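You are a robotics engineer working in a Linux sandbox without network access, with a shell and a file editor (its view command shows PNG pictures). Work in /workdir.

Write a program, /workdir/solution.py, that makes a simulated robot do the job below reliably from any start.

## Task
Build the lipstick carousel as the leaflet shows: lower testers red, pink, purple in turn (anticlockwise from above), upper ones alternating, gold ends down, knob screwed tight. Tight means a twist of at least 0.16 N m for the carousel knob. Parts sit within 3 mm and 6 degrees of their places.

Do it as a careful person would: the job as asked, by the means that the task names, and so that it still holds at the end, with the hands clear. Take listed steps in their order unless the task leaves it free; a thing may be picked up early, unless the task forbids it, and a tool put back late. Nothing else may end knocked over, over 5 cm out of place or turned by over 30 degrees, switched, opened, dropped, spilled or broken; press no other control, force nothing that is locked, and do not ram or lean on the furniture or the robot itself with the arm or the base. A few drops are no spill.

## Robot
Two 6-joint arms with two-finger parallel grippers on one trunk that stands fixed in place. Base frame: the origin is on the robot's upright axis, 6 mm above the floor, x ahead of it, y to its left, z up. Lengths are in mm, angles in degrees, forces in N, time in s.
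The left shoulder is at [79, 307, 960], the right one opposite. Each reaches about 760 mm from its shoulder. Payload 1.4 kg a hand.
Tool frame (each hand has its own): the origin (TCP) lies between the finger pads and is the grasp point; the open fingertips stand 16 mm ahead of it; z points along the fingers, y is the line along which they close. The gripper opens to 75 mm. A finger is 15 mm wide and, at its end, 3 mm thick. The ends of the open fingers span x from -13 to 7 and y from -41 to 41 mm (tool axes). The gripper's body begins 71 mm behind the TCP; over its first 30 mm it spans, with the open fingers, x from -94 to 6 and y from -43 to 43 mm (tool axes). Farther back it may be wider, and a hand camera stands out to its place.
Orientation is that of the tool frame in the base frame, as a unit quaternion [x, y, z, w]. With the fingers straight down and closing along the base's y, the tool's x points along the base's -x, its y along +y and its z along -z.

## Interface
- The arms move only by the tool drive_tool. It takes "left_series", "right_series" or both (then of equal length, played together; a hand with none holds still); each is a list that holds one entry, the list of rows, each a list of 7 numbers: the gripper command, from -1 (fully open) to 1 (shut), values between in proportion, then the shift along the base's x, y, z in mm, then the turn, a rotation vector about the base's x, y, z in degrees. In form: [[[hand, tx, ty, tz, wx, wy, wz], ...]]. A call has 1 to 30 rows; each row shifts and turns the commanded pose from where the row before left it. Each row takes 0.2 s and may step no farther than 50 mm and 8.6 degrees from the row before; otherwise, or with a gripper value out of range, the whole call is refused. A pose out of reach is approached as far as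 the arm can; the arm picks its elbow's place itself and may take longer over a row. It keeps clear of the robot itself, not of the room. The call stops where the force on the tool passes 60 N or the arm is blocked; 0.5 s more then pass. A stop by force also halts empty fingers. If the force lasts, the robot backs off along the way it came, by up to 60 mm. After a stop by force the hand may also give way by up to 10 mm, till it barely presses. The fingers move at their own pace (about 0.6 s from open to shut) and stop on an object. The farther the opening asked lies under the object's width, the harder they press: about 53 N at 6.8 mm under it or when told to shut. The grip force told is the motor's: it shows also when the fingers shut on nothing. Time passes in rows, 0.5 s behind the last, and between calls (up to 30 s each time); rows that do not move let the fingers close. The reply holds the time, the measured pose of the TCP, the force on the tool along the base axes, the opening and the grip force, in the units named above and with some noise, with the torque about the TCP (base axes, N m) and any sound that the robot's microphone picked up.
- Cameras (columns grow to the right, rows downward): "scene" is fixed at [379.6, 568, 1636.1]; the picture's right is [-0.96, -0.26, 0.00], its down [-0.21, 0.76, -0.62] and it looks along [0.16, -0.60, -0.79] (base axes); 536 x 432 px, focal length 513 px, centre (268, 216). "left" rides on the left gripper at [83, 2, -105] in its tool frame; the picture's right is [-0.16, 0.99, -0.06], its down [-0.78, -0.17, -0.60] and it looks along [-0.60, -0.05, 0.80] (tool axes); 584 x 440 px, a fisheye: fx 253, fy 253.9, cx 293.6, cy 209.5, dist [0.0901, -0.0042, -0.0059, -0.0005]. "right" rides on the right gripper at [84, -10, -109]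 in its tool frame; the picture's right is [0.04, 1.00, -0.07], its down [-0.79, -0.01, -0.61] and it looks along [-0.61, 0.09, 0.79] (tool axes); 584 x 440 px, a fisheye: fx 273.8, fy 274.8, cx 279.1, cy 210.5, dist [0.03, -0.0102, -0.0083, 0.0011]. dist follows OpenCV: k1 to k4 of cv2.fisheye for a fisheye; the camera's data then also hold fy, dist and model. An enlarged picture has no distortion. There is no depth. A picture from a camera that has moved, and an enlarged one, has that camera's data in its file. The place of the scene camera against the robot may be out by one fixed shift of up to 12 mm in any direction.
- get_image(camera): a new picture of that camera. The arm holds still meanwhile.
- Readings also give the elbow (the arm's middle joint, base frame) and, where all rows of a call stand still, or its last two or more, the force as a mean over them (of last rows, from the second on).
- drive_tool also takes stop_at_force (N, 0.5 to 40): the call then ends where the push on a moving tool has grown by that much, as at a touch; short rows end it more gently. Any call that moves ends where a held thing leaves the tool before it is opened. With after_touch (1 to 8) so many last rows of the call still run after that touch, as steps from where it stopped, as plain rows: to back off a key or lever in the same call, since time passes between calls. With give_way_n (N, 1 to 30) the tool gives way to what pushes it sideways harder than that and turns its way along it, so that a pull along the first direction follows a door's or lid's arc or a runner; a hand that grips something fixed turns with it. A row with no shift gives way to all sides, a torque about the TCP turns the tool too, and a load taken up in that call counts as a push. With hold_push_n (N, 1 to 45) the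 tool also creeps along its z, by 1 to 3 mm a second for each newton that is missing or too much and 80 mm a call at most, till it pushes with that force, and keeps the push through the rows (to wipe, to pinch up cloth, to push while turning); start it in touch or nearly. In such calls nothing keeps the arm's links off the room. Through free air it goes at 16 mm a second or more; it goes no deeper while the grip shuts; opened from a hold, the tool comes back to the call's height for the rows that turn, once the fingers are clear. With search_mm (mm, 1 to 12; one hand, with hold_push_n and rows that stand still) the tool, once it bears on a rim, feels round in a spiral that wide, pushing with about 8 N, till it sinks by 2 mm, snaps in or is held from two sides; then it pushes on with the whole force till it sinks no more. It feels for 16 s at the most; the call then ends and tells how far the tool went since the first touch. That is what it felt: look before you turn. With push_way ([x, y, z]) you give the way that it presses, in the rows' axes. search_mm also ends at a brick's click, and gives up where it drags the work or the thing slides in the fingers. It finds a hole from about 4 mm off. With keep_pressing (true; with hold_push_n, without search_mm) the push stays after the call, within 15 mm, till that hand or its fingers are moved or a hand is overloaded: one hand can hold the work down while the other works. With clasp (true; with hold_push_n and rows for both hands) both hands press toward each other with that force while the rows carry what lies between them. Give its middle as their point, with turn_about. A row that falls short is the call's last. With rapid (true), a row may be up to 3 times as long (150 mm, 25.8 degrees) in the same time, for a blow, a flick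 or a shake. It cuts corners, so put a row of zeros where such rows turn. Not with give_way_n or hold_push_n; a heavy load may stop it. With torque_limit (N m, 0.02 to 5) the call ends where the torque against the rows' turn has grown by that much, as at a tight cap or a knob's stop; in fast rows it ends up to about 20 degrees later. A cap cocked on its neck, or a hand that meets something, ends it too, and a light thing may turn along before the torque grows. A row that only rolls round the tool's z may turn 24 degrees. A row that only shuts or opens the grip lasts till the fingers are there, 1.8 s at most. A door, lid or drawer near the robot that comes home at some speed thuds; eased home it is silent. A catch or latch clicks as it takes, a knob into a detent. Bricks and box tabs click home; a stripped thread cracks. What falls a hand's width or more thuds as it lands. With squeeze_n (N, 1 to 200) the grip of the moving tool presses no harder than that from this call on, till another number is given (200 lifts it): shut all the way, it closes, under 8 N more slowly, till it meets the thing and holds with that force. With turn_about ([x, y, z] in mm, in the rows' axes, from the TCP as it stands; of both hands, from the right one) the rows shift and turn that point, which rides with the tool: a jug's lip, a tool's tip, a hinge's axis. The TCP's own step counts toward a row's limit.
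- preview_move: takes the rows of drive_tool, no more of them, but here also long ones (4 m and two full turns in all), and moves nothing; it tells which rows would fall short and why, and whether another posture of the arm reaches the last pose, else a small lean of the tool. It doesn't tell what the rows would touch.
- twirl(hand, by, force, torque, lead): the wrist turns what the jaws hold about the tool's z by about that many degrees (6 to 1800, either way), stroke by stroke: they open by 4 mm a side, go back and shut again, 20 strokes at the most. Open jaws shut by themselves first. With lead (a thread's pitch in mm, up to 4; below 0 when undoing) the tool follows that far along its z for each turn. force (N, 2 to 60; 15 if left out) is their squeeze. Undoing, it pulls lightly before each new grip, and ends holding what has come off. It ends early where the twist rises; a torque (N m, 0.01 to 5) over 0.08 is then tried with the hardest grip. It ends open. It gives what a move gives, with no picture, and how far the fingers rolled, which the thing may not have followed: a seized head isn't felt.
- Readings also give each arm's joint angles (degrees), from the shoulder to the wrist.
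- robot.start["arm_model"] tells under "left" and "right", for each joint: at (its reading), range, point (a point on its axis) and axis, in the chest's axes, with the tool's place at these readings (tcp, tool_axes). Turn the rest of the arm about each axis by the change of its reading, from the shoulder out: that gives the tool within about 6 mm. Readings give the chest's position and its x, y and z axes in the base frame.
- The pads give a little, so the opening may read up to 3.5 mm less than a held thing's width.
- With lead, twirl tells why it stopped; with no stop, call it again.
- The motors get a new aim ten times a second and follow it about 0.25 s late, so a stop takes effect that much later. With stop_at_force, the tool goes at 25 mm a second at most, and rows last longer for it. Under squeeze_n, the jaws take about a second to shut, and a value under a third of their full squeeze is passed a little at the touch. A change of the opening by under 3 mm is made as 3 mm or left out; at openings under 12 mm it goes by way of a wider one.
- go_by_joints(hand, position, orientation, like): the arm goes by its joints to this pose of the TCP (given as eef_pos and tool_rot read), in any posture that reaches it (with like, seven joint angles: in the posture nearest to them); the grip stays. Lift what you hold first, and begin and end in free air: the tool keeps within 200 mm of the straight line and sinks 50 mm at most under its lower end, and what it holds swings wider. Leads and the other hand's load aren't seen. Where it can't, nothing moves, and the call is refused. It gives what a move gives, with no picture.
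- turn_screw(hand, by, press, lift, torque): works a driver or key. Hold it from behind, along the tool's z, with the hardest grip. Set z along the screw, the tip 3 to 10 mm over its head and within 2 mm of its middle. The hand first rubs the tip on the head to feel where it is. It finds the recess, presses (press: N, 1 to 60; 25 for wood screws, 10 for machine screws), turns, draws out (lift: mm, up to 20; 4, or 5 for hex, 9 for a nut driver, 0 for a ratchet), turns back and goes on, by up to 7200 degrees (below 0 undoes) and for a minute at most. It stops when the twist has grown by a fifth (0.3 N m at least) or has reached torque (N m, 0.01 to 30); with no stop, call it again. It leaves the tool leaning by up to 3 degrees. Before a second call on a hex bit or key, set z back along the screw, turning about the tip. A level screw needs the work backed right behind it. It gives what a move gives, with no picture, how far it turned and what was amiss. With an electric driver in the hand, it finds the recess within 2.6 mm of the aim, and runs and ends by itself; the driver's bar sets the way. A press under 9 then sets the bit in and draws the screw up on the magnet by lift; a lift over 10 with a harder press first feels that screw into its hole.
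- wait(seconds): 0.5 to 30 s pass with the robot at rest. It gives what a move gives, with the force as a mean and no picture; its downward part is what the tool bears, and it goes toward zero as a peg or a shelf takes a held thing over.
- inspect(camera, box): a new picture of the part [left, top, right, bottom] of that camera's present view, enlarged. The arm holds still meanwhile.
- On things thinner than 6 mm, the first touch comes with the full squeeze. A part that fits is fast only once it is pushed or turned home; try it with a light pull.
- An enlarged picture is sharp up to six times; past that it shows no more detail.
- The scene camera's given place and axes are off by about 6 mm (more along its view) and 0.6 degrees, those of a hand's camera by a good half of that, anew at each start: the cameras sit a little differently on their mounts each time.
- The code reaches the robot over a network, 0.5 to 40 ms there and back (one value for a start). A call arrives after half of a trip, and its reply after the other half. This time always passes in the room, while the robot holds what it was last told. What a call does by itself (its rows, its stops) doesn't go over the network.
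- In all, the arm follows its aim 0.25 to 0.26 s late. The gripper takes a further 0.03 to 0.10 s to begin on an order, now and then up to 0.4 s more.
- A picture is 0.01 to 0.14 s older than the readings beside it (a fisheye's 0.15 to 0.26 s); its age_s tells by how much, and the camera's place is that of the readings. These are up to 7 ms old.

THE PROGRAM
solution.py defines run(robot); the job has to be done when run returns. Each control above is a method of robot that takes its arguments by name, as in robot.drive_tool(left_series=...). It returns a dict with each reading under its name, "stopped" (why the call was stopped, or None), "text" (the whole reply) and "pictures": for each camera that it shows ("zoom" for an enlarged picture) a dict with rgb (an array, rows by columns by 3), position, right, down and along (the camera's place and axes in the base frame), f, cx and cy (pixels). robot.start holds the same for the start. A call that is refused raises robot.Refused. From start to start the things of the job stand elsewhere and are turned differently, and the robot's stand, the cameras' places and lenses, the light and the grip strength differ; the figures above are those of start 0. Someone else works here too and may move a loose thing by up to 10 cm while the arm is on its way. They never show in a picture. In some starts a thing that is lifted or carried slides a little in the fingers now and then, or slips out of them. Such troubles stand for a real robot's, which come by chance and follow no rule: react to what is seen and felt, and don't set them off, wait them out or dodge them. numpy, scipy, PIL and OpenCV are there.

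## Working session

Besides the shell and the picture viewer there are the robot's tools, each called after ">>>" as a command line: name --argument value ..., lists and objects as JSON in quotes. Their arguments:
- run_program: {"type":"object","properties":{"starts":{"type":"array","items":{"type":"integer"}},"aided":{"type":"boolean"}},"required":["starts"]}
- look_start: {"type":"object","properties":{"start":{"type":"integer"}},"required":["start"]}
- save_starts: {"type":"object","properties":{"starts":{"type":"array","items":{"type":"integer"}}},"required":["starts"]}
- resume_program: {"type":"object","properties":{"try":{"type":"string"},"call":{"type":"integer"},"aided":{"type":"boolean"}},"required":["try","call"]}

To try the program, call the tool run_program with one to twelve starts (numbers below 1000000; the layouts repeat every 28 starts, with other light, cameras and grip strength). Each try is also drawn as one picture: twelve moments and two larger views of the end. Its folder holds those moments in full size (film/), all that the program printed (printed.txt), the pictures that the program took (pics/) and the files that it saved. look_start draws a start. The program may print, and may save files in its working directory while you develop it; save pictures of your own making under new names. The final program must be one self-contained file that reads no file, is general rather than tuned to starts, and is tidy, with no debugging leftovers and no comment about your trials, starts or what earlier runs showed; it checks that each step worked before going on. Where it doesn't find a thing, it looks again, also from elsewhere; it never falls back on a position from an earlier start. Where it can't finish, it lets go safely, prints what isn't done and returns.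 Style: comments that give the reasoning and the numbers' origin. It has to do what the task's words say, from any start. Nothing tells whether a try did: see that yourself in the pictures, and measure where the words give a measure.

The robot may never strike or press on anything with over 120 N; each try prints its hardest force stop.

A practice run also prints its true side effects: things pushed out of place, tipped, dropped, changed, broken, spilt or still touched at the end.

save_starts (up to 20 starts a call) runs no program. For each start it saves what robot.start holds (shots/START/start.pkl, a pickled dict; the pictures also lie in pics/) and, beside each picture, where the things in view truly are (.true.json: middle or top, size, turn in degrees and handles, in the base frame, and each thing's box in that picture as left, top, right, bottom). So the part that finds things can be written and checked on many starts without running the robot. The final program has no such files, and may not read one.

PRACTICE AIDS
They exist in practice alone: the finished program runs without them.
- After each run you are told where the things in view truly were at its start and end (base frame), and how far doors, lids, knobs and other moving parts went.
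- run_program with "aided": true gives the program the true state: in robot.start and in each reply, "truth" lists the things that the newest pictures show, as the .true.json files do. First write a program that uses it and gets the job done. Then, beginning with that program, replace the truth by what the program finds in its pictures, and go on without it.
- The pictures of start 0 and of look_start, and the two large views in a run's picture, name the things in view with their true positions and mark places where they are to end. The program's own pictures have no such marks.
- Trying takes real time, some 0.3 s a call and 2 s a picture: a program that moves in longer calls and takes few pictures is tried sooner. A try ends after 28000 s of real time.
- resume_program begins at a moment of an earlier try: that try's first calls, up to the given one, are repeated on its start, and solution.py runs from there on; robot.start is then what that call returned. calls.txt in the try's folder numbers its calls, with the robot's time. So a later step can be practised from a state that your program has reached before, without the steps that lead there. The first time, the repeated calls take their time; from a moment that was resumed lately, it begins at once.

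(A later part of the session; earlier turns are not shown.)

```bash
cd /workdir; cat src/30_vision.py
```

```text
# --------------------------------------------------------------------------
# Seeing: pictures, outline matching and the adjustment of poses
# --------------------------------------------------------------------------

# Hue, its tolerance, and the ranges of saturation and of brightness (the counter has 1)
# of each paint, as read off pictures balanced on the grey counter.
PAINTS = {"maroon": (338, 18, (0.35, 1.1), (0.1, 1.1)), "cream": (45, 30, (0.07, 0.4), (0.45, 2.5)),
          "gold": (40, 11, (0.5, 1.1), (0.2, 2.5)), "red": (351, 9, (0.65, 1.1), (0.5, 2.5)),
          "pink": (320, 14, (0.3, 0.68), (0.7, 2.5)), "purple": (264, 22, (0.4, 1.1), (0.3, 2.5)),
          "orange": (19, 9, (0.55, 1.1), (0.7, 2.5)), "brown": (8, 18, (0.3, 0.8), (0.12, 0.7)),
          "steel": (0, 400, (-0.1, 0.16), (0.15, 3.0)), "black": (0, 400, (-0.1, 0.45), (-0.1, 0.55))}
# The caps' usual hue, saturation and logarithm of brightness, and how much these vary with the light.
CAP_SHADES = {"red": (-4, 0.74, -0.3), "pink": (-26, 0.51, -0.1), "purple": (-95, 0.62, -0.4),
              "orange": (18, 0.78, -0.05), "brown": (12, 0.53, -1.05)}
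SHADE_SPREAD = (5.0, 0.08, 0.25)
CAP_COLOURS = tuple(CAP_SHADES)

# What is left of a camera's pose error after calibration; the play of the first joint is most of it.
VIEW_SPREAD = np.array([0.8, 0.8, 0.5, 0.08, 0.08, 0.1])
# Scores of a find: a well matched outline passes the first in a close picture and the second
# in a wide one; chance matches stay under the last.
SURE, GOOD, FAIR, LIKELY = 0.8, 0.7, 0.55, 0.42


def suits(shades, paint):
    """How well shades (hue, saturation, brightness) suit a paint, from 0 to 1."""
    hue, width, (s0, s1), (v0, v1) = PAINTS[paint]
    h, s, v = (np.float32(shades[..., k]) for k in range(3))
    return (np.clip(2 - np.abs(wrap(h - hue)) / width, 0, 1) * np.clip(1 + np.minimum(s - s0, s1 - s) / 0.06, 0, 1)
            * np.clip(1 + np.minimum(v - v0, v1 - v) / 0.15, 0, 1))


class View:
    """An enlarged (pinhole) picture and the pose of its camera.  Its maps are kept short, as a tour has 18 of them."""

    def __init__(self, picture, pose, gains, hands=()):
        self.rgb, self.f = picture["rgb"], picture["f"]
        self.centre = np.array([picture["cx"], picture["cy"]]) - 0.5     # pixel middles count from 0
        self.size = np.array(self.rgb.shape[1::-1])
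        self.expected = self.pose = pose
        self.gains, self.hands, self.spread = gains, list(hands), VIEW_SPREAD
        self.arm = self.reading = None
        smooth = cv2.GaussianBlur(self.rgb.astype(np.float32), (0, 0), 0.8)
        dx, dy = cv2.Sobel(smooth, -1, 1, 0, scale=0.125), cv2.Sobel(smooth, -1, 0, 1, scale=0.125)
        self.slopes = np.int16(128 * dx), np.int16(128 * dy)
        # Slopes count against the root of the brightness: that evens out the grain, and lets
        # dark parts stand out from the dark fingers.
        self.boost = np.float16(0.5 / np.sqrt(cv2.GaussianBlur(smooth, (0, 0), 2.0) + 4))
        dx, dy = dx * self.boost, dy * self.boost
        xx, yy, xy = (cv2.GaussianBlur(cv2.transform(a * b, np.ones((1, 3))), (0, 0), 1.0)
                      for a, b in ((dx, dx), (dy, dy), (dx, dy)))
        self.grain = float(np.sqrt(np.percentile((xx + yy)[::4, ::4], 30)))
        # The direction of the edge at each pixel, as a doubled angle: clutter averages to zero in it.
        strength = xx + yy + 0.05 ** 2 + (1.5 * self.grain) ** 2
        self.field = np.float16(np.dstack([xx - yy, 2 * xy]) / strength[..., None])
        self._shades = None

    def project(self, points):
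        local = self.pose.into(points)
        return self.centre + self.f * local[..., :2] / np.maximum(local[..., 2:], 1e-3)

    def rays(self, pixels):
        flat = (np.asarray(pixels, float) - self.centre) / self.f
        return unit(np.concatenate([flat, np.ones_like(flat[..., :1])], axis=-1)) @ self.pose.R.T

    def on_level(self, pixels, z):
        rays = self.rays(pixels)
        return self.pose.p + rays * ((z - self.pose.p[2]) / np.minimum(rays[..., 2:], -1e-3))

    def covers(self, pixels, border=4):
        return np.all((pixels > border) & (pixels < self.size - 1 - border), axis=-1)

    def pick(self, image, pixels):
        index = np.clip(np.rint(pixels), 0, self.size - 1).astype(np.int32)
        return np.float32(image[index[..., 1], index[..., 0]])

    def shades(self):
        """Hue, saturation and brightness, all relative to the picture's grey things, and the look of steel."""
        if self._shades is None:
            rgb = cv2.GaussianBlur(self.rgb.astype(np.float32), (0, 0), 0.9) * self.gains.astype(np.float32)
            hsv = cv2.cvtColor(rgb + 1, cv2.COLOR_RGB2HSV)
            sample = hsv[::6, ::6].reshape(-1, 3)
            grey = sample[(sample[:, 1] < 0.2) & (sample[:, 2] > 60), 2]
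            hsv[..., 2] /= np.median(grey) if len(grey) > 100 else 140
            # Steel has the counter's grey, but mirrors light and shade.
            sheen = cv2.GaussianBlur(np.abs(cv2.Laplacian(hsv[..., 2], -1)), (0, 0), 2.5)
            steel = cv2.GaussianBlur(suits(hsv, "steel"), (0, 0), 2) * np.clip(sheen / 0.02 - 0.7, 0, 1)
            self._shades = np.float16(np.dstack([hsv, steel]))
        return self._shades

    def paint(self, name, pixels):
        shades = self.pick(self.shades(), pixels)
        if name == "cap":       # of whatever colour
            return np.max([suits(shades, colour) for colour in CAP_COLOURS], axis=0)
        return shades[..., 3] if name == "steel" else suits(shades, name)

    def sees(self, points, others, part=None):
        """Which points lie in the picture and are hidden neither by a hand nor by a part."""
        seen = self.covers(self.project(points))
        if part is not None:
            seen &= ~part.hides(points, self.pose.p, -0.3)
        sights = unit(points - self.pose.p)
        for thing in [*self.hands, *others]:
            way = thing.middle - self.pose.p
            near = seen & (way @ way - (sights @ way) ** 2 < (thing.reach + 1) ** 2)
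            if thing is not part and near.any():
                seen[near] = ~thing.hides(points[near], self.pose.p, 0.6)
        return seen


class Sighting:
    """The outline points of a part that a view should show, and where it does show them."""

    def __init__(self, view, part, others=()):
        self.view, self.part = view, part
        self.others = [other for other in others if other is not part]
        self.trace()

    def trace(self):
        view, part = self.view, self.part
        self.pixel = max(view.pose.into(part.middle)[2], 60.0) / view.f
        points, tangents, normals = part.shape.outline(part.pose.into(view.pose.p) / part.scale, self.pixel)
        seen = view.sees(part.pose.out(part.scale * points + 0.3 * normals), self.others, part)
        seen &= (points[:, 2] > part.sunk) | (part.sunk < 0)
        self.points, self.tangents = points[seen], tangents[seen]
        self.found, self.strength = np.zeros((len(self.points), 2)), np.zeros(len(self.points))

    def places(self):
        return self.part.pose.out(self.part.scale * self.points)

    def lines(self):
        """The points in the picture, and the outline's direction there."""
        places = self.places()
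        pixels = self.view.project(places)
        return pixels, unit(self.view.project(places + 0.1 * self.tangents @ self.part.pose.R.T) - pixels)

    def match(self, reach):
        """Finds the strongest edge near each point, across the outline, to a fraction of a pixel."""
        if len(self.points) == 0:
            self.across = np.zeros((0, 2))
            return
        reach *= max(1.0, self.tolerance / 0.7)
        pixels, along = self.lines()
        self.across = along[:, ::-1] * [1, -1]
        steps = np.arange(-reach - 0.5, reach + 0.6, 0.5)
        slope = 0.0
        for shift in (-1.5, 0.0, 1.5):
            at = ((pixels + shift * along)[:, None] + steps[:, None] * self.across[:, None]).astype(np.float32)
            slope = slope + sum(cv2.remap(image, at, None, cv2.INTER_LINEAR) * self.across[:, None, k:k + 1]
                                for k, image in enumerate(self.view.slopes)) / (3 * 128)
        slope = norm(slope * self.view.pick(self.view.boost, pixels)[:, None])
        before, middle, after = slope[:, :-2], slope[:, 1:-1], slope[:, 2:]
        floor = 0.03 + 1.2 * self.view.grain
        worth = np.where((middle >= before) & (middle > after) & (middle > floor), middle / (middle + 3 * floor), 0)
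        best = np.argmax(worth * np.exp(-0.5 * (steps[1:-1] / (0.7 * reach)) ** 2), axis=1)
        row = np.arange(len(best))
        a, b, c = before[row, best], middle[row, best], after[row, best]
        offset = steps[best + 1] + 0.25 * np.clip((a - c) / np.minimum(a - 2 * b + c, -1e-9), -1, 1)
        self.found, self.strength = pixels + offset[:, None] * self.across, worth[row, best]

    def misses(self):
        return np.sum((self.view.project(self.places()) - self.found) * self.across, axis=1)

    @property
    def tolerance(self):
        """In pixels: the picture's own blur, and 0.1 mm for the facets and the error of the profiles."""
        return np.hypot(0.4, 0.1 / self.pixel)

    def share(self):
        """The share of the outline that lies on an edge of the picture."""
        if len(self.points) < 8:
            return 0.0
        return float(np.mean((self.strength > 0) & (np.abs(self.misses()) < 1.8 * self.tolerance)))

    def equations(self, slack):
        """Weighted misses, and their slopes for the part's pose, the camera's pose and the scale."""
        view, places = self.view, self.places()
        local = view.pose.into(places)
        slope = np.c_[self.across, -np.sum(self.across * local[:, :2], axis=1) / local[:, 2]]
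        slope = (slope * view.f / local[:, 2:]) @ view.pose.R.T
        misses = self.misses()
        # Neighbouring points err alike, so a whole outline counts as 40 points at the most.
        weights = np.sqrt(self.strength * min(1.0, 40 / max(len(misses), 1))
                          / (1 + (misses / (slack * self.tolerance)) ** 2) ** 2) / self.tolerance
        slope = slope * weights[:, None]
        arm = places - self.part.pose.p
        return (misses * weights, np.c_[slope, np.radians(np.cross(arm, slope))],
                -np.c_[slope, np.radians(np.cross(places - view.pose.p, slope))],
                np.sum(slope * arm, axis=1) / self.part.scale)

    def painted(self):
        """For each paint, some points of the part that the view should show in it."""
        part, shape = self.part, self.part.shape
        points = part.cloud()
        facing = np.sum((shape.skin_normals @ part.pose.R.T) * unit(self.view.pose.p - points), axis=1) > 0.25
        facing &= (shape.skin[:, 2] > part.sunk) | (part.sunk < 0)
        groups = {}
        for paint in sorted(set(shape.skin_paints) - {""}):
            chosen = thinned(points[facing & (shape.skin_paints == paint)], 40)
            chosen = thinned(chosen[self.view.sees(chosen, self.others, part)], 16)
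            if len(chosen) > 2:
                groups[(part.colour or paint) if paint == "cap" else paint] = chosen
        return groups

    def scorer(self, most=90):
        """A function that rates steps (rows of shift and turn) away from the part's pose, by edges and by paint."""
        view, origin = self.view, self.part.pose.p
        chosen = thinned(np.arange(len(self.points)), most)
        along = self.lines()[1][chosen]
        wanted = np.c_[along[:, 1] ** 2 - along[:, 0] ** 2, -2 * along[:, 0] * along[:, 1]].astype(np.float32)
        groups = self.painted()
        points = np.vstack([self.places()[chosen], *groups.values()]) - origin

        def rate(steps):
            if len(chosen) < 8:
                return np.zeros(len(steps)), np.zeros(len(steps))
            moved = points
            if np.any(steps[:, 3:]):
                moved = points @ Rotation.from_rotvec(-steps[:, 3:], degrees=True).as_matrix()
            pixels = view.project(moved + (origin + steps[:, :3])[:, None])
            inside = view.covers(pixels, 0)
            first = len(chosen)
            edges = (np.sum(view.pick(view.field, pixels[:, :first]) * wanted, axis=2) * inside[:, :first]).mean(axis=1)
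            paints = np.full(len(steps), 0.0 if groups else 0.7)
            for paint, group in groups.items():
                span = slice(first, first + len(group))
                paints += (view.paint(paint, pixels[:, span]) * inside[:, span]).mean(axis=1) / len(groups)
                first += len(group)
            return edges, paints
        return rate


def thinned(items, most):
    return items[np.linspace(0, len(items) - 1, most).astype(int)] if len(items) > most else items


class Belief:
    """Where a part is thought to be: a pose, and the steps (columns) of one standard deviation from it."""

    def __init__(self, pose, aside, up, lean=0.0, spin=0.0, pivot=None):
        self.pose = pose
        self.steps = np.diag([aside, aside, up, 0, 0, 0]).astype(float)
        self.steps[3:, 3:] = pose.R * np.maximum([lean, lean, spin], 1e-3)
        if pivot is not None:       # a held part swings about the pads, not about its underside
            self.steps[:3, 3:] = np.radians(np.cross(self.steps[3:, 3:].T, pose.p - pivot)).T
        # What stands can only have been pushed aside; what is held may also have slid and swung.
        self.free = np.arange(6) < (2 if pivot is None else 5)

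    @property
    def inverse(self):
        return np.linalg.inv(self.steps)

    def about(self, pose, times=1.0):
        other = copy.copy(self)
        other.pose, other.steps = pose, self.steps * times ** self.free
        return other

    def widened(self, shifts):
        wide = copy.copy(self)
        wide.steps = np.linalg.cholesky(self.steps @ self.steps.T + np.diag(np.r_[shifts, 0, 0, 0] ** 2))
        return wide


def resting(part, doubt):
    """A belief about a loose part; the testers have some play in their rack, and what has fallen may lie askew."""
    if part.fallen:
        return Belief(part.pose, 1.5 * doubt, doubt, 2.5 * doubt, spin_of(part, 2 * doubt), part.badge)
    upright = Pose(part.pose.p, turn(turn_onto(part.axis, UP)) @ part.pose.R)
    return Belief(upright, 2 * doubt, min(0.5 * doubt, 0.8), 1.5 / doubt if part.colour else 0.2,
                  spin_of(part, 1.5 * doubt))


def adjust(sightings, beliefs, slack=1.5, fixed=()):
    """Least squares for the poses of the parts and cameras; gives the parts' joint covariance."""
    views = list({id(s.view): s.view for s in sightings}.values())
    things = [*beliefs, *views]
    spans = {id(thing): slice(6 * i, 6 * i + 6) for i, thing in enumerate(things)}
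    for _ in range(2):
        H, g = np.zeros((6 * len(things),) * 2), np.zeros(6 * len(things))
        for thing in things:
            if thing in beliefs:
                root, off = beliefs[thing].inverse, thing.pose.minus(beliefs[thing].pose)
            else:
                root, off = np.diag((1e3 if thing in fixed else 1) / thing.spread), thing.pose.minus(thing.expected)
            span = spans[id(thing)]
            H[span, span] += root.T @ root
            g[span] += root.T @ root @ off
        for sighting in sightings:
            misses, by_part, by_view, _ = sighting.equations(slack)
            J = np.zeros((len(misses), len(g)))
            J[:, spans[id(sighting.part)]], J[:, spans[id(sighting.view)]] = by_part, by_view
            H += J.T @ J
            g += J.T @ misses
        step = -np.linalg.solve(H, g)
        for thing in things:
            thing.pose = thing.pose.plus(step[spans[id(thing)]])
    return np.linalg.inv(H)[:6 * len(beliefs), :6 * len(beliefs)]


class Find:
    """A part, sought in one or more views within about 2.5 standard deviations of a belief.

    Random poses are rated and the best ones refined; the outline is then drawn onto the edges.
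    self.part is a twin of the part at the pose found; edges, paints and fit rate it from 0 to 1.
    """

    def __init__(self, views, part, belief, others=()):
        self.original, self.part = part, part.at(belief.pose)
        others = [other for other in others if other is not part]
        for view in views:
            view.pose = view.expected
        self.sightings = [s for s in (Sighting(view, self.part, others) for view in views) if len(s.points) >= 10]
        self.edges = self.paints = self.fit = 0.0
        if not self.sightings:
            return
        # The first camera's own doubt is taken as more doubt about the part, so that this view stays put.
        belief = belief.widened(views[0].spread[:3])
        self.part.pose = self.best_pose(belief)
        for reach, slack in ((4, 4.0), (3, 2.5), (2, 1.5)):
            for sighting in self.sightings:
                sighting.trace()
                sighting.match(reach)
            adjust(self.sightings, {self.part: belief}, slack, fixed=views[:1])
        self.edges, self.paints = self.scorer(200)(np.zeros((1, 6)))[:, 0]
        self.fit = self.mean([sighting.share() for sighting in self.sightings])
        for view in views:
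            view.pose = view.expected

    def mean(self, ratings):
        return np.average(ratings, axis=0, weights=[len(sighting.points) + 0.01 for sighting in self.sightings])

    def scorer(self, most):
        scorers = [sighting.scorer(most) for sighting in self.sightings]
        return lambda steps: self.mean([rate(steps) for rate in scorers])

    def best_pose(self, belief):
        rate, dice = self.scorer(40 + 60 // len(self.sightings)), np.random.default_rng(0)
        draws = np.vstack([np.zeros(6), dice.normal(size=(1200, 6)) * dice.uniform(0.3, 1.3, (1200, 1))])
        for width, keep in ((0.35, 24), (0.18, 12), (0.08, 6), (0.03, 3), (0.0, 1)):
            edges, paints = rate(draws @ belief.steps.T)
            best = draws[np.argsort(0.006 * np.sum(draws ** 2, axis=1) - edges - 0.4 * paints)[:keep]]
            draws = np.vstack([best, np.repeat(best, 25, axis=0) + width * dice.normal(size=(25 * keep, 6))])
        return belief.pose.plus(belief.steps @ best[0])

    @property
    def score(self):
        return (max(self.edges, 0) ** 2 * self.fit * (0.1 + 0.9 * self.paints)) ** 0.25


def seek(view, part, belief, others):
    """The best find in one view; unless it is sure, the part is also sought several times as far."""
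    best, pose = Find([view], part, belief, others), belief.pose
    spins = np.arange(0, 360 / len(part.shape.cups), 10) if len(part.shape.cups) else [0]
    trials = list(itertools.product((2.5, 5.0), sorted(wrap(np.array(spins), 10 * len(spins)), key=abs), [0]))
    for times, spin, rise in trials + [(2.5, 0, rise) for rise in (-3, 3, -6, 6)]:      # a stretched arm errs in height
        if best.score < (GOOD if spin or rise else SURE):
            start = pose.turned(spin * pose.R[:, 2], pose.p).shifted(rise * UP)
            rough = Find([view], part, belief.about(start, times), others).part.pose
            find = Find([view], part, belief.about(rough), others)
            if find.score > best.score + (0.08 if rise else 0.02):
                best = find
    return best


def is_reversed(drum, views, others):
    """Whether the lettering shows the drum end for end: its upper line (cream) is yellower than the lower by 0.2."""
    tints = np.zeros((len(views), 2))
    for view, tint in zip(views, tints):
        outward = circle(90)[circle(90) @ unit(drum.pose.into(view.pose.p) * [1, 1, 0]) > 0.4]
        lines = [drum.pose.out(np.vstack([drum.radius * outward + drum.scale * z * UP for z in heights]))
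                 for heights in (range(24, 37), range(10, 23))]
        lines = [view.pick(view.rgb, view.project(line[view.sees(line, others)])) * view.gains for line in lines]
        if min(map(len, lines)) > 100:
            tint[:] = [(rgb[:, 1] - rgb[:, 2]).mean() / rgb.mean() for rgb in lines]
    note(' lettering', -np.diff(tints))  #D
    return np.diff(tints).sum() > 0.07


def true_stance(view, part, others):
    """The pose of a drum, knob or spacer as a close picture shows it; from afar, all their sides look alike."""
    pose, least = part.pose, max(seek(view, part, resting(part, 1.0), others).score + 0.07, GOOD)
    note(' stance', part, part.lean, least)  #D
    for axes in [np.eye(3), turn([180, 0, 0]), *(turn(90 * across) for across in circle(12))]:
        if part.kind == "knob" or axes[:, 2] @ part.axis > -0.3:        # a tube's outline is the same both ways
            start = Pose(part.middle - axes[:, 2] * part.height / 2, axes)
            rough = Find([view], part, Belief(start, 4, 3, 8.5 - 8 * abs(axes[2, 2]), 0, part.middle), others).part
            find = Find([view], part, resting(rough, 1.0), others)
            if find.score > least and abs(wrap(find.part.lean, 90)) < 10:
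                pose, least = find.part.pose, find.score
                note('  rather', find.part.axis, find.score)  #D
    twin = part.at(pose)
    if part.kind == "drum":
        seen = seek(view, part, resting(twin, 1.0), others).part
        twin = twin.reversed() if is_reversed(seen, [view], [other for other in others if other is not part]) else twin
    return twin.pose


def measure(views, beliefs, others):
    """Finds parts in each view, then fits all at once, so that their poses agree as seen from the first camera.

    Gives, for each part, a twin at its pose.
    """
    twins, sightings = {}, []
    for part, belief in beliefs.items():
        finds = [seek(view, part, belief, others) for view in views]
        best = max(finds, key=lambda find: find.score)
        for view, find in zip(views, finds):
            if find.score < min(SURE, best.score):      # the better view gives a hint to the other
                find = max(find, Find([view], part, belief.about(best.part.pose), others), key=lambda find: find.score)
            note('   find', part, find.edges, find.fit, find.paints, find.score)  #D
            if find.score > LIKELY:
                find.sightings[0].part = best.part
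                sightings += find.sightings
        if best.score < FAIR:
            show('lost %s' % part, views, [s for f in finds for s in f.sightings])  #D
            raise Lost(part)
        twins[part] = best.part
    for slack in (200, 20, 4, 2.5, 1.5):
        for sighting in sightings if slack < 3 else ():
            sighting.trace()
            sighting.match(slack + 0.5)
        adjust(sightings, {twin: beliefs[part] for part, twin in twins.items()}, slack, fixed=views[:1])
    show(' '.join(map(str, beliefs)), views, sightings)  #D
    note('   meas', [(str(p), t.pose.minus(beliefs[p].pose)) for p, t in twins.items()], [s.share() for s in sightings], views[-1].pose.minus(views[-1].expected))  #D
    measure.shares = [s.share() for s in sightings]  #D
    return twins
```

```bash
cd /workdir; cat src/40_arm.py src/70_plan.py
```

```text
# --------------------------------------------------------------------------
# Driving an arm by its true pose
# --------------------------------------------------------------------------

# How far (degrees) each joint's command has to lead before friction lets it go, as the
# readings show it; a little on the low side, so that corrections do not overshoot.
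FRICTION_LEAD = np.array([0.12, 0.42, 0.2, 0.22, 0.15, 0.15])
# How far each joint gives under a load, in degrees per N m, from the lag that goes with the read force.
GIVE = np.array([0.72, 0.75, 0.77, 6.5, 6.3, 5.7])
FIRST_JOINT = np.eye(6)[0]
BALL = 42.0     # balls of this radius cover the arm's links


class Stopped(Trouble):
    """The robot broke off a move."""


class Arm:
    def __init__(self, robot, side):
        self.robot, self.side = robot, side
        self.sign = 1 if side == "left" else -1
        self.kin = Kinematics(robot.start, side)
        self.lens = robot.start["pictures"][side]
        self.given_mount = self.kin.tool.inverse() @ camera_pose(self.lens)
        self.seen_mount = self.given_mount
        self.shape = HandShape(self.given_mount)
        self.gains = np.ones(3)
        self.other = None
        self.reading = Reading(self.kin.zero, 0.0, FULL_OPENING)
        self.command, self.grip = self.kin.tool, -1.0
        self.held, self.hold = None, None       # the part in the fingers, and its pose in the tool frame
        self.read(robot.start)

    def read(self, reply):
        """The joints are told to 0.1 degrees only; the TCP's place, told to 0.1 mm, refines them."""
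        joints = np.array(reply[self.side + "_joint angles"], float)[JOINTS]
        tool, jacobian = self.kin.jacobian(joints)
        J = jacobian[:3]
        joints += np.linalg.solve(J.T @ J + 10 * np.eye(6), J.T @ (reply[self.side + "_eef_pos"] - tool.p))
        swing = (joints[0] - self.reading.joints[0]) / max(self.kin.errors[PLAY], 0.02)
        self.reading = Reading(joints, np.clip(self.reading.play + swing, -1, 1), reply[self.side + "_opening"])
        self.force, self.torque = np.array(reply[self.side + "_ft_force"]), np.array(reply[self.side + "_torque"])
        self.refresh()

    def refresh(self):
        self.pose = self.kin.truth(self.reading)
        if self.held:
            self.held.pose = self.pose @ self.hold

    @property
    def opening(self):
        return self.reading.opening

    @property
    def posture(self):
        """The joints' readings, less the play that the first one has taken up."""
        return self.reading.joints - FIRST_JOINT * self.kin.errors[PLAY] * self.reading.play

    def posture_for(self, pose):
        """The elbow-up posture for a pose, and how far it falls short."""
        return self.kin.inverse(pose, np.array([bearing(pose.p - self.kin.shoulder), 35, 60, 25, 90, 0]))

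    def balls(self, posture):
        """The middles of balls that cover the forearm and the wrist, and of such as cover the hand."""
        tool, points, axes = self.kin.forward(posture + self.kin.slips(posture, self.kin.errors))
        links = np.vstack([np.linspace(points[2], points[3], 9), (points[3] + points[4]) / 2,
                           points[4] + np.outer([0, 40, 80], axes[4])])
        hand = np.vstack([box((-65, -20), (-22, 22), (-65, -20))[[0, 2, 4, 5, 6, 7]], box((-45, 15, 75), [0], [-115])])
        return tool, links, tool.out(hand)

    def mount(self, errors=None):
        errors = self.kin.errors if errors is None else errors
        return self.seen_mount.turned(errors[MOUNT][3:], 5 * UP).shifted(errors[MOUNT][:3])

    @property
    def camera(self):
        return self.pose @ self.mount()

    def hand(self):
        return HandAt(self.shape, self.pose, self.opening)

    def fisheye(self, points):
        """Where points show in the camera's whole picture."""
        lens, local = self.lens, self.camera.into(points)
        angle = np.arctan2(norm(local[:, :2]), local[:, 2]).clip(0, 1.3)
        angle = angle * (1 + sum(k * angle ** (2 * i + 2) for i, k in enumerate(lens["dist"])))
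        return unit(local[:, :2]) * angle[:, None] * [lens["f"], lens["fy"]] + [lens["cx"], lens["cy"]]

    def look(self, points):
        """An enlarged picture that takes in the points."""
        pixels = self.fisheye(np.asarray(points, float))
        size = np.array(self.lens["rgb"].shape[1::-1])
        # Under a sixth of the width there is no more detail; over 400 pixels the rim is stretched too far.
        half = np.clip(np.ptp(pixels, axis=0).max() / 2 + 20, size[0] / 12, 200)
        middle = np.clip((pixels.min(axis=0) + pixels.max(axis=0)) / 2, half, size - half)
        frame = [int(v) for v in np.r_[middle - half, middle + half]]
        picture = self.robot.inspect(camera=self.side, box=frame)["pictures"]["zoom"]
        view = View(picture, self.camera, self.gains, [self.hand(), self.other.hand()])
        view.arm, view.reading = self, self.reading
        return view

    def drive(self, commands, **options):
        """Sends the arm through commanded poses, one a row."""
        rows = []
        for command in between([self.command, *commands], 49.0, 8.5):
            rows.append([self.grip, *map(float, np.round(command.minus(self.command), 4))])
            self.command = command
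        for first in range(0, len(rows), 30):
            try:
                reply = self.robot.drive_tool(**{self.side + "_series": [rows[first:first + 30]]}, **options)
            except self.robot.Refused as refusal:
                raise Unfinished(f"the robot refused a move: {refusal}") from refusal
            other, resting_at = self.other, self.other.reading.joints
            other.read(reply)
            self.read(reply)
            if reply["stopped"]:        # both hands are now commanded to where they were read at the stop
                note("STOP", self.side, reply["stopped"], self.pose, self.force)  #D
                self.command, other.command = self.kin.forward(self.reading.joints)[0], other.kin.forward(resting_at)[0]
                raise Stopped(f"the {self.side} arm stopped: {reply['stopped']}")

    def move(self, postures, free=True, **options):
        """Goes through postures, one a row, leading each joint by its friction and the first by its play."""
        joints, play, half_play = self.reading.joints, self.reading.play, self.kin.errors[PLAY]
        commands, way = [], np.zeros(6)
        for posture in postures:
            wanted = posture[0] - (joints[0] - half_play * play)
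            if abs(wanted) > 0.02:      # for less than 0.2 mm, crossing the play is not worth it
                play = np.sign(wanted)
            goal = posture + FIRST_JOINT * half_play * play
            way, joints = np.clip(way + (goal - joints) / 0.04, -1, 1), goal
            commands.append(self.kin.forward(joints + way * FRICTION_LEAD)[0])
        # The last row stands still, so that the next picture (0.25 s old) shows the arm at rest.
        commands = [self.command, *commands, commands[-1]]
        try:
            self.drive(commands[1:], **options)
            miss = joints - self.reading.joints
            note('  move', self.side, len(postures), self.pose, 'miss', miss, 'F', self.force, 'op', self.opening)  #D
            if free and norm(self.force) > 20 and np.abs(miss).max() > 3:       # more than friction and sag make
                raise Stopped(f"the {self.side} arm met something")
        except Stopped as stop:
            if free and "left the tool" not in str(stop):       # back the way it came
                here = self.kin.forward(self.reading.joints)[0]
                self.drive(commands[np.argmin([norm(command.p - here.p) for command in commands])::-1])
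            raise
        if free:
            # What is missed in free air is sag under a load, or a command that the robot has changed;
            # up to 0.25 degrees it is mostly chance.
            chance = 0.75 * np.clip(miss, -0.5, 0.5)
            self.command = self.kin.forward(self.reading.joints + chance + way * FRICTION_LEAD)[0]

    def follow(self, poses, pace=12.0, **options):
        """Goes straight from one true pose to the next, by that many mm a row."""
        postures = [self.posture]
        for pose in between([self.pose, *poses], pace, min(7.0, pace / 2)):
            postures.append(self.kin.inverse(pose, postures[-1])[0])
        self.move(postures[1:], **options)

    def nudge(self, point, shift, **options):
        """Shifts a point of the tool by a few mm.

        Each joint that moves comes to rest a little at random, so only the shoulder and two
        wrist joints move; the others are commanded to where they stick.
        """
        _, points, axes = self.kin.forward(self.kin.true_joints(self.reading, self.kin.errors))
        moving = [1, 3, 4]
        slopes = np.radians(np.cross(axes[moving], point - points[moving])).T
        shifts = np.linspace(0, shift, int(norm(shift) / 3) + 2)[1:]
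        steps = np.zeros((len(shifts), 6))
        steps[:, moving] = np.linalg.solve(slopes.T @ slopes + 0.1 * np.eye(3), slopes.T @ shifts.T).T
        self.move(self.posture + steps, **options)

    def bear(self, poses, forces, **options):
        """Goes through true poses, one a row, and pushes straight down with these forces.

        A command that merely lies lower would make the soft wrist skid forward, so each
        joint is led by what it gives under its own share of the load.
        """
        posture, commands = self.posture, []
        for pose, force in zip(poses, forces):
            posture = self.kin.inverse(pose, posture)[0]
            levers = np.degrees(self.kin.jacobian(posture + self.kin.slips(posture, self.kin.errors))[1][2]) / 1000
            lead = -GIVE * levers * force
            room = np.abs(np.where(lead < 0, *self.kin.limits.T) - posture) - 1.5
            commands.append(posture + lead / max(1.0, np.max(np.abs(lead) / np.maximum(room, 0.1))))
        self.move(commands, free=False, **options)

    def set_fingers(self, opening, **options):
        self.grip = float(np.clip(1 - 2 * opening / FULL_OPENING, -1, 1))
        self.drive([self.command], **options)

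    def open_wide(self):
        if self.grip > -1:
            self.set_fingers(FULL_OPENING)

    def take(self, part):
        self.held, self.hold = part, self.pose.inverse() @ part.pose


def camera_pose(picture):
    return Pose(picture["position"], turn(turn_of(np.c_[picture["right"], picture["down"], picture["along"]])))


def between(poses, shift, angle):
    """Poses along straight legs, no farther apart than that; the first is left out."""
    steps = []
    for a, b in zip(poses, poses[1:]):
        gap = b.minus(a)
        count = int(max(norm(gap[:3]) / shift, norm(gap[3:]) / angle)) + 1
        steps += [a.plus(gap * (i + 1) / count) for i in range(count)]
    return steps


# --------------------------------------------------------------------------
# Keeping clear: gaps, the choice of poses, and routes
# --------------------------------------------------------------------------

AMPLE = 14.0        # the gap kept on the way: the arm cuts corners and swings by a few mm
ENOUGH = 6.0        # the gap wanted at a grip or a fit, where the hand is steered by sight
# The shop's furniture that can be within reach: a shelf unit behind the left shoulder (its corner's
# x and y) and the wall at the counter's left end (y), measured on pictures, less a margin of some centimetres.
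SHELF, WALL = (175.0, 350.0), 620.0


class Room:
    """What an arm has to keep clear of: the furniture, the parts, other things, and the other arm."""

    def __init__(self, bench, arm, without=(), rival=None):
        self.arm, self.table = arm, bench.table
        parts = [part for part in bench.parts if part is not arm.held and part not in without]
        self.points = np.vstack([bench.clutter, *(part.cloud() for part in parts)])
        self.rival = np.vstack(arm.other.balls(arm.other.posture_for(rival)[0] if rival else arm.other.posture)[1:])

    def hand_gap(self, pose, opening, load=None):
        """The least gap round the hand at a pose, and round a part that it carries."""
        local = pose.into(self.points)
        local = local[np.all(np.abs(local + 87 * UP) < np.array([100, 58, 103]) + AMPLE, axis=1)]
        gap = AMPLE
        for block, shift in self.arm.shape.blocks(opening):
            # The fingers are meant to come close to the counter.
            gap = block.distance(local - shift).min(initial=gap)
            gap = min(gap, pose.out(block.corners + shift)[:, 2].min() - self.table + ENOUGH * shift.any())
        if load:
            near = self.points[norm(self.points - load.middle) < load.reach + AMPLE]
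            gap = min(load.distance(near).min(initial=gap), load.cloud()[:, 2].min() - self.table,
                      load.distance(self.rival).min() - BALL)
        return gap

    def arm_gap(self, posture):
        """The tool's pose in a posture, and the least gap round the arm's links."""
        tool, links, hand = self.arm.balls(posture)
        high = self.points[self.points[:, 2] > links[:, 2].min() - BALL - AMPLE]
        balls = np.vstack([links, hand])
        return tool, min(cdist(links, high).min(initial=1e3), links[:, 2].min() - self.table,
                         np.maximum(hand[:, 0] - SHELF[0], SHELF[1] - hand[:, 1]).min(), WALL - balls[:, 1].max(),
                         cdist(balls, self.rival).min() - BALL) - BALL

    def gaps_along(self, poses, opening):
        """The gaps on a path through poses, the cheap checks first; a pose out of reach has none."""
        for pose in poses:
            yield self.hand_gap(pose, opening) if self.arm.kin.may_reach(pose) else 0
        for pose in poses:
            posture, short = self.arm.posture_for(pose)
            yield self.arm_gap(posture)[1] - AMPLE + ENOUGH if short < 0.3 else 0
        for pose in between(poses, 10, 5):
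            yield self.hand_gap(pose, opening)

    def choose(self, options, opening, least=-20.0):
        """The best of paths (cost, poses, tag) as (worth, poses, tag); worth is the gap less the cost."""
        best = (least, None, None)
        for cost, poses, tag in sorted(options, key=lambda option: option[0]):
            for gap in itertools.accumulate(self.gaps_along(poses, opening), min, initial=ENOUGH):
                if gap - cost <= best[0] or gap < 0.5:
                    break
            else:
                best = (gap - cost, poses, tag)
        return best

    def gap(self, posture):
        arm = self.arm
        tool, gap = self.arm_gap(posture)
        return min(gap, self.hand_gap(tool, arm.opening, arm.held and arm.held.at(tool @ arm.hold)))

    def length(self, a, b):
        """How far the hand's outer parts go from one posture to another: 3 mm for a degree of its turn."""
        poses = [self.arm.kin.forward(posture)[0] for posture in (a, (a + b) / 2, b)]
        return sum(norm(step[:3]) + 3 * norm(step[3:]) for step in (poses[1].minus(poses[0]), poses[2].minus(poses[1])))

    def route(self, goal, wanted):
        """The shortest chain of postures to a pose with that gap, by way of places above and behind both ends."""
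        arm = self.arm
        nodes = [arm.posture, arm.posture_for(goal)[0]]
        gaps, tolls = [self.gap(node) for node in nodes], [0, 0]

        def clear(i, j):
            # Near a tight end the gap may be as small as there, but it has to widen on the way.
            length = self.length(nodes[i], nodes[j])
            shares = np.random.default_rng(0).permutation(np.linspace(0, 1, int(length / 14) + 3)[1:-1])
            return all(self.gap(nodes[i] + share * (nodes[j] - nodes[i])) + 1.5
                       > min(wanted, gaps[i] + 0.05 * share * length, gaps[j] + 0.05 * (1 - share) * length)
                       for share in shares)

        if clear(0, 1):
            return nodes
        for end, pose in enumerate((arm.pose, goal)):
            back = unit((arm.kin.shoulder - pose.p) * [1, 1, 0])
            for rise, retreat in itertools.product((0, 45, 65, 100, 180, 270), (0, 45, 90, 190)):
                if (rise or retreat) and pose.p[2] + rise < self.table + 370:
                    node = arm.kin.inverse(pose.shifted(rise * UP + retreat * back), nodes[end])[0]
                    if self.gap(node) >= AMPLE:
                        # Farther back is the counter's edge, over which a load should not be swung.
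                        nodes, gaps, tolls = nodes + [node], gaps + [AMPLE], tolls + [4 * retreat * bool(arm.held)]
        spots = np.array([self.arm.kin.forward(node)[0].out([[0, 0, 0], [80, 0, -100]]).ravel() for node in nodes])
        costs, checked = cdist(spots, spots) + 40 + tolls, set()
        while True:
            before = shortest_path(costs, indices=0, return_predecessors=True)[1]
            chain = [1]
            while before[chain[0]] >= 0:
                chain.insert(0, before[chain[0]])
            if chain[0] != 0:
                return None
            for leg in zip(chain, chain[1:]):
                if leg not in checked and not clear(*leg):
                    costs[leg] = 0      # no edge
                    break
                checked.add(leg)
            else:
                return [nodes[i] for i in chain]

    def travel(self, goal):
        """Each leg starts and ends gently, so that the arm neither cuts corners nor jerks its load."""
        chain, postures = self.route(goal, AMPLE) or self.route(goal, ENOUGH + 2), []
        if not chain:
            raise Trouble(f"the {self.arm.side} arm has no clear way")
        for a, b in zip(chain, chain[1:]):
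            shares = (1 - np.cos(np.linspace(0, np.pi, int(self.length(a, b) / 32) + 4)[1:])) / 2
            postures += list(a + np.outer(shares, b - a))
        self.arm.move(postures)
```

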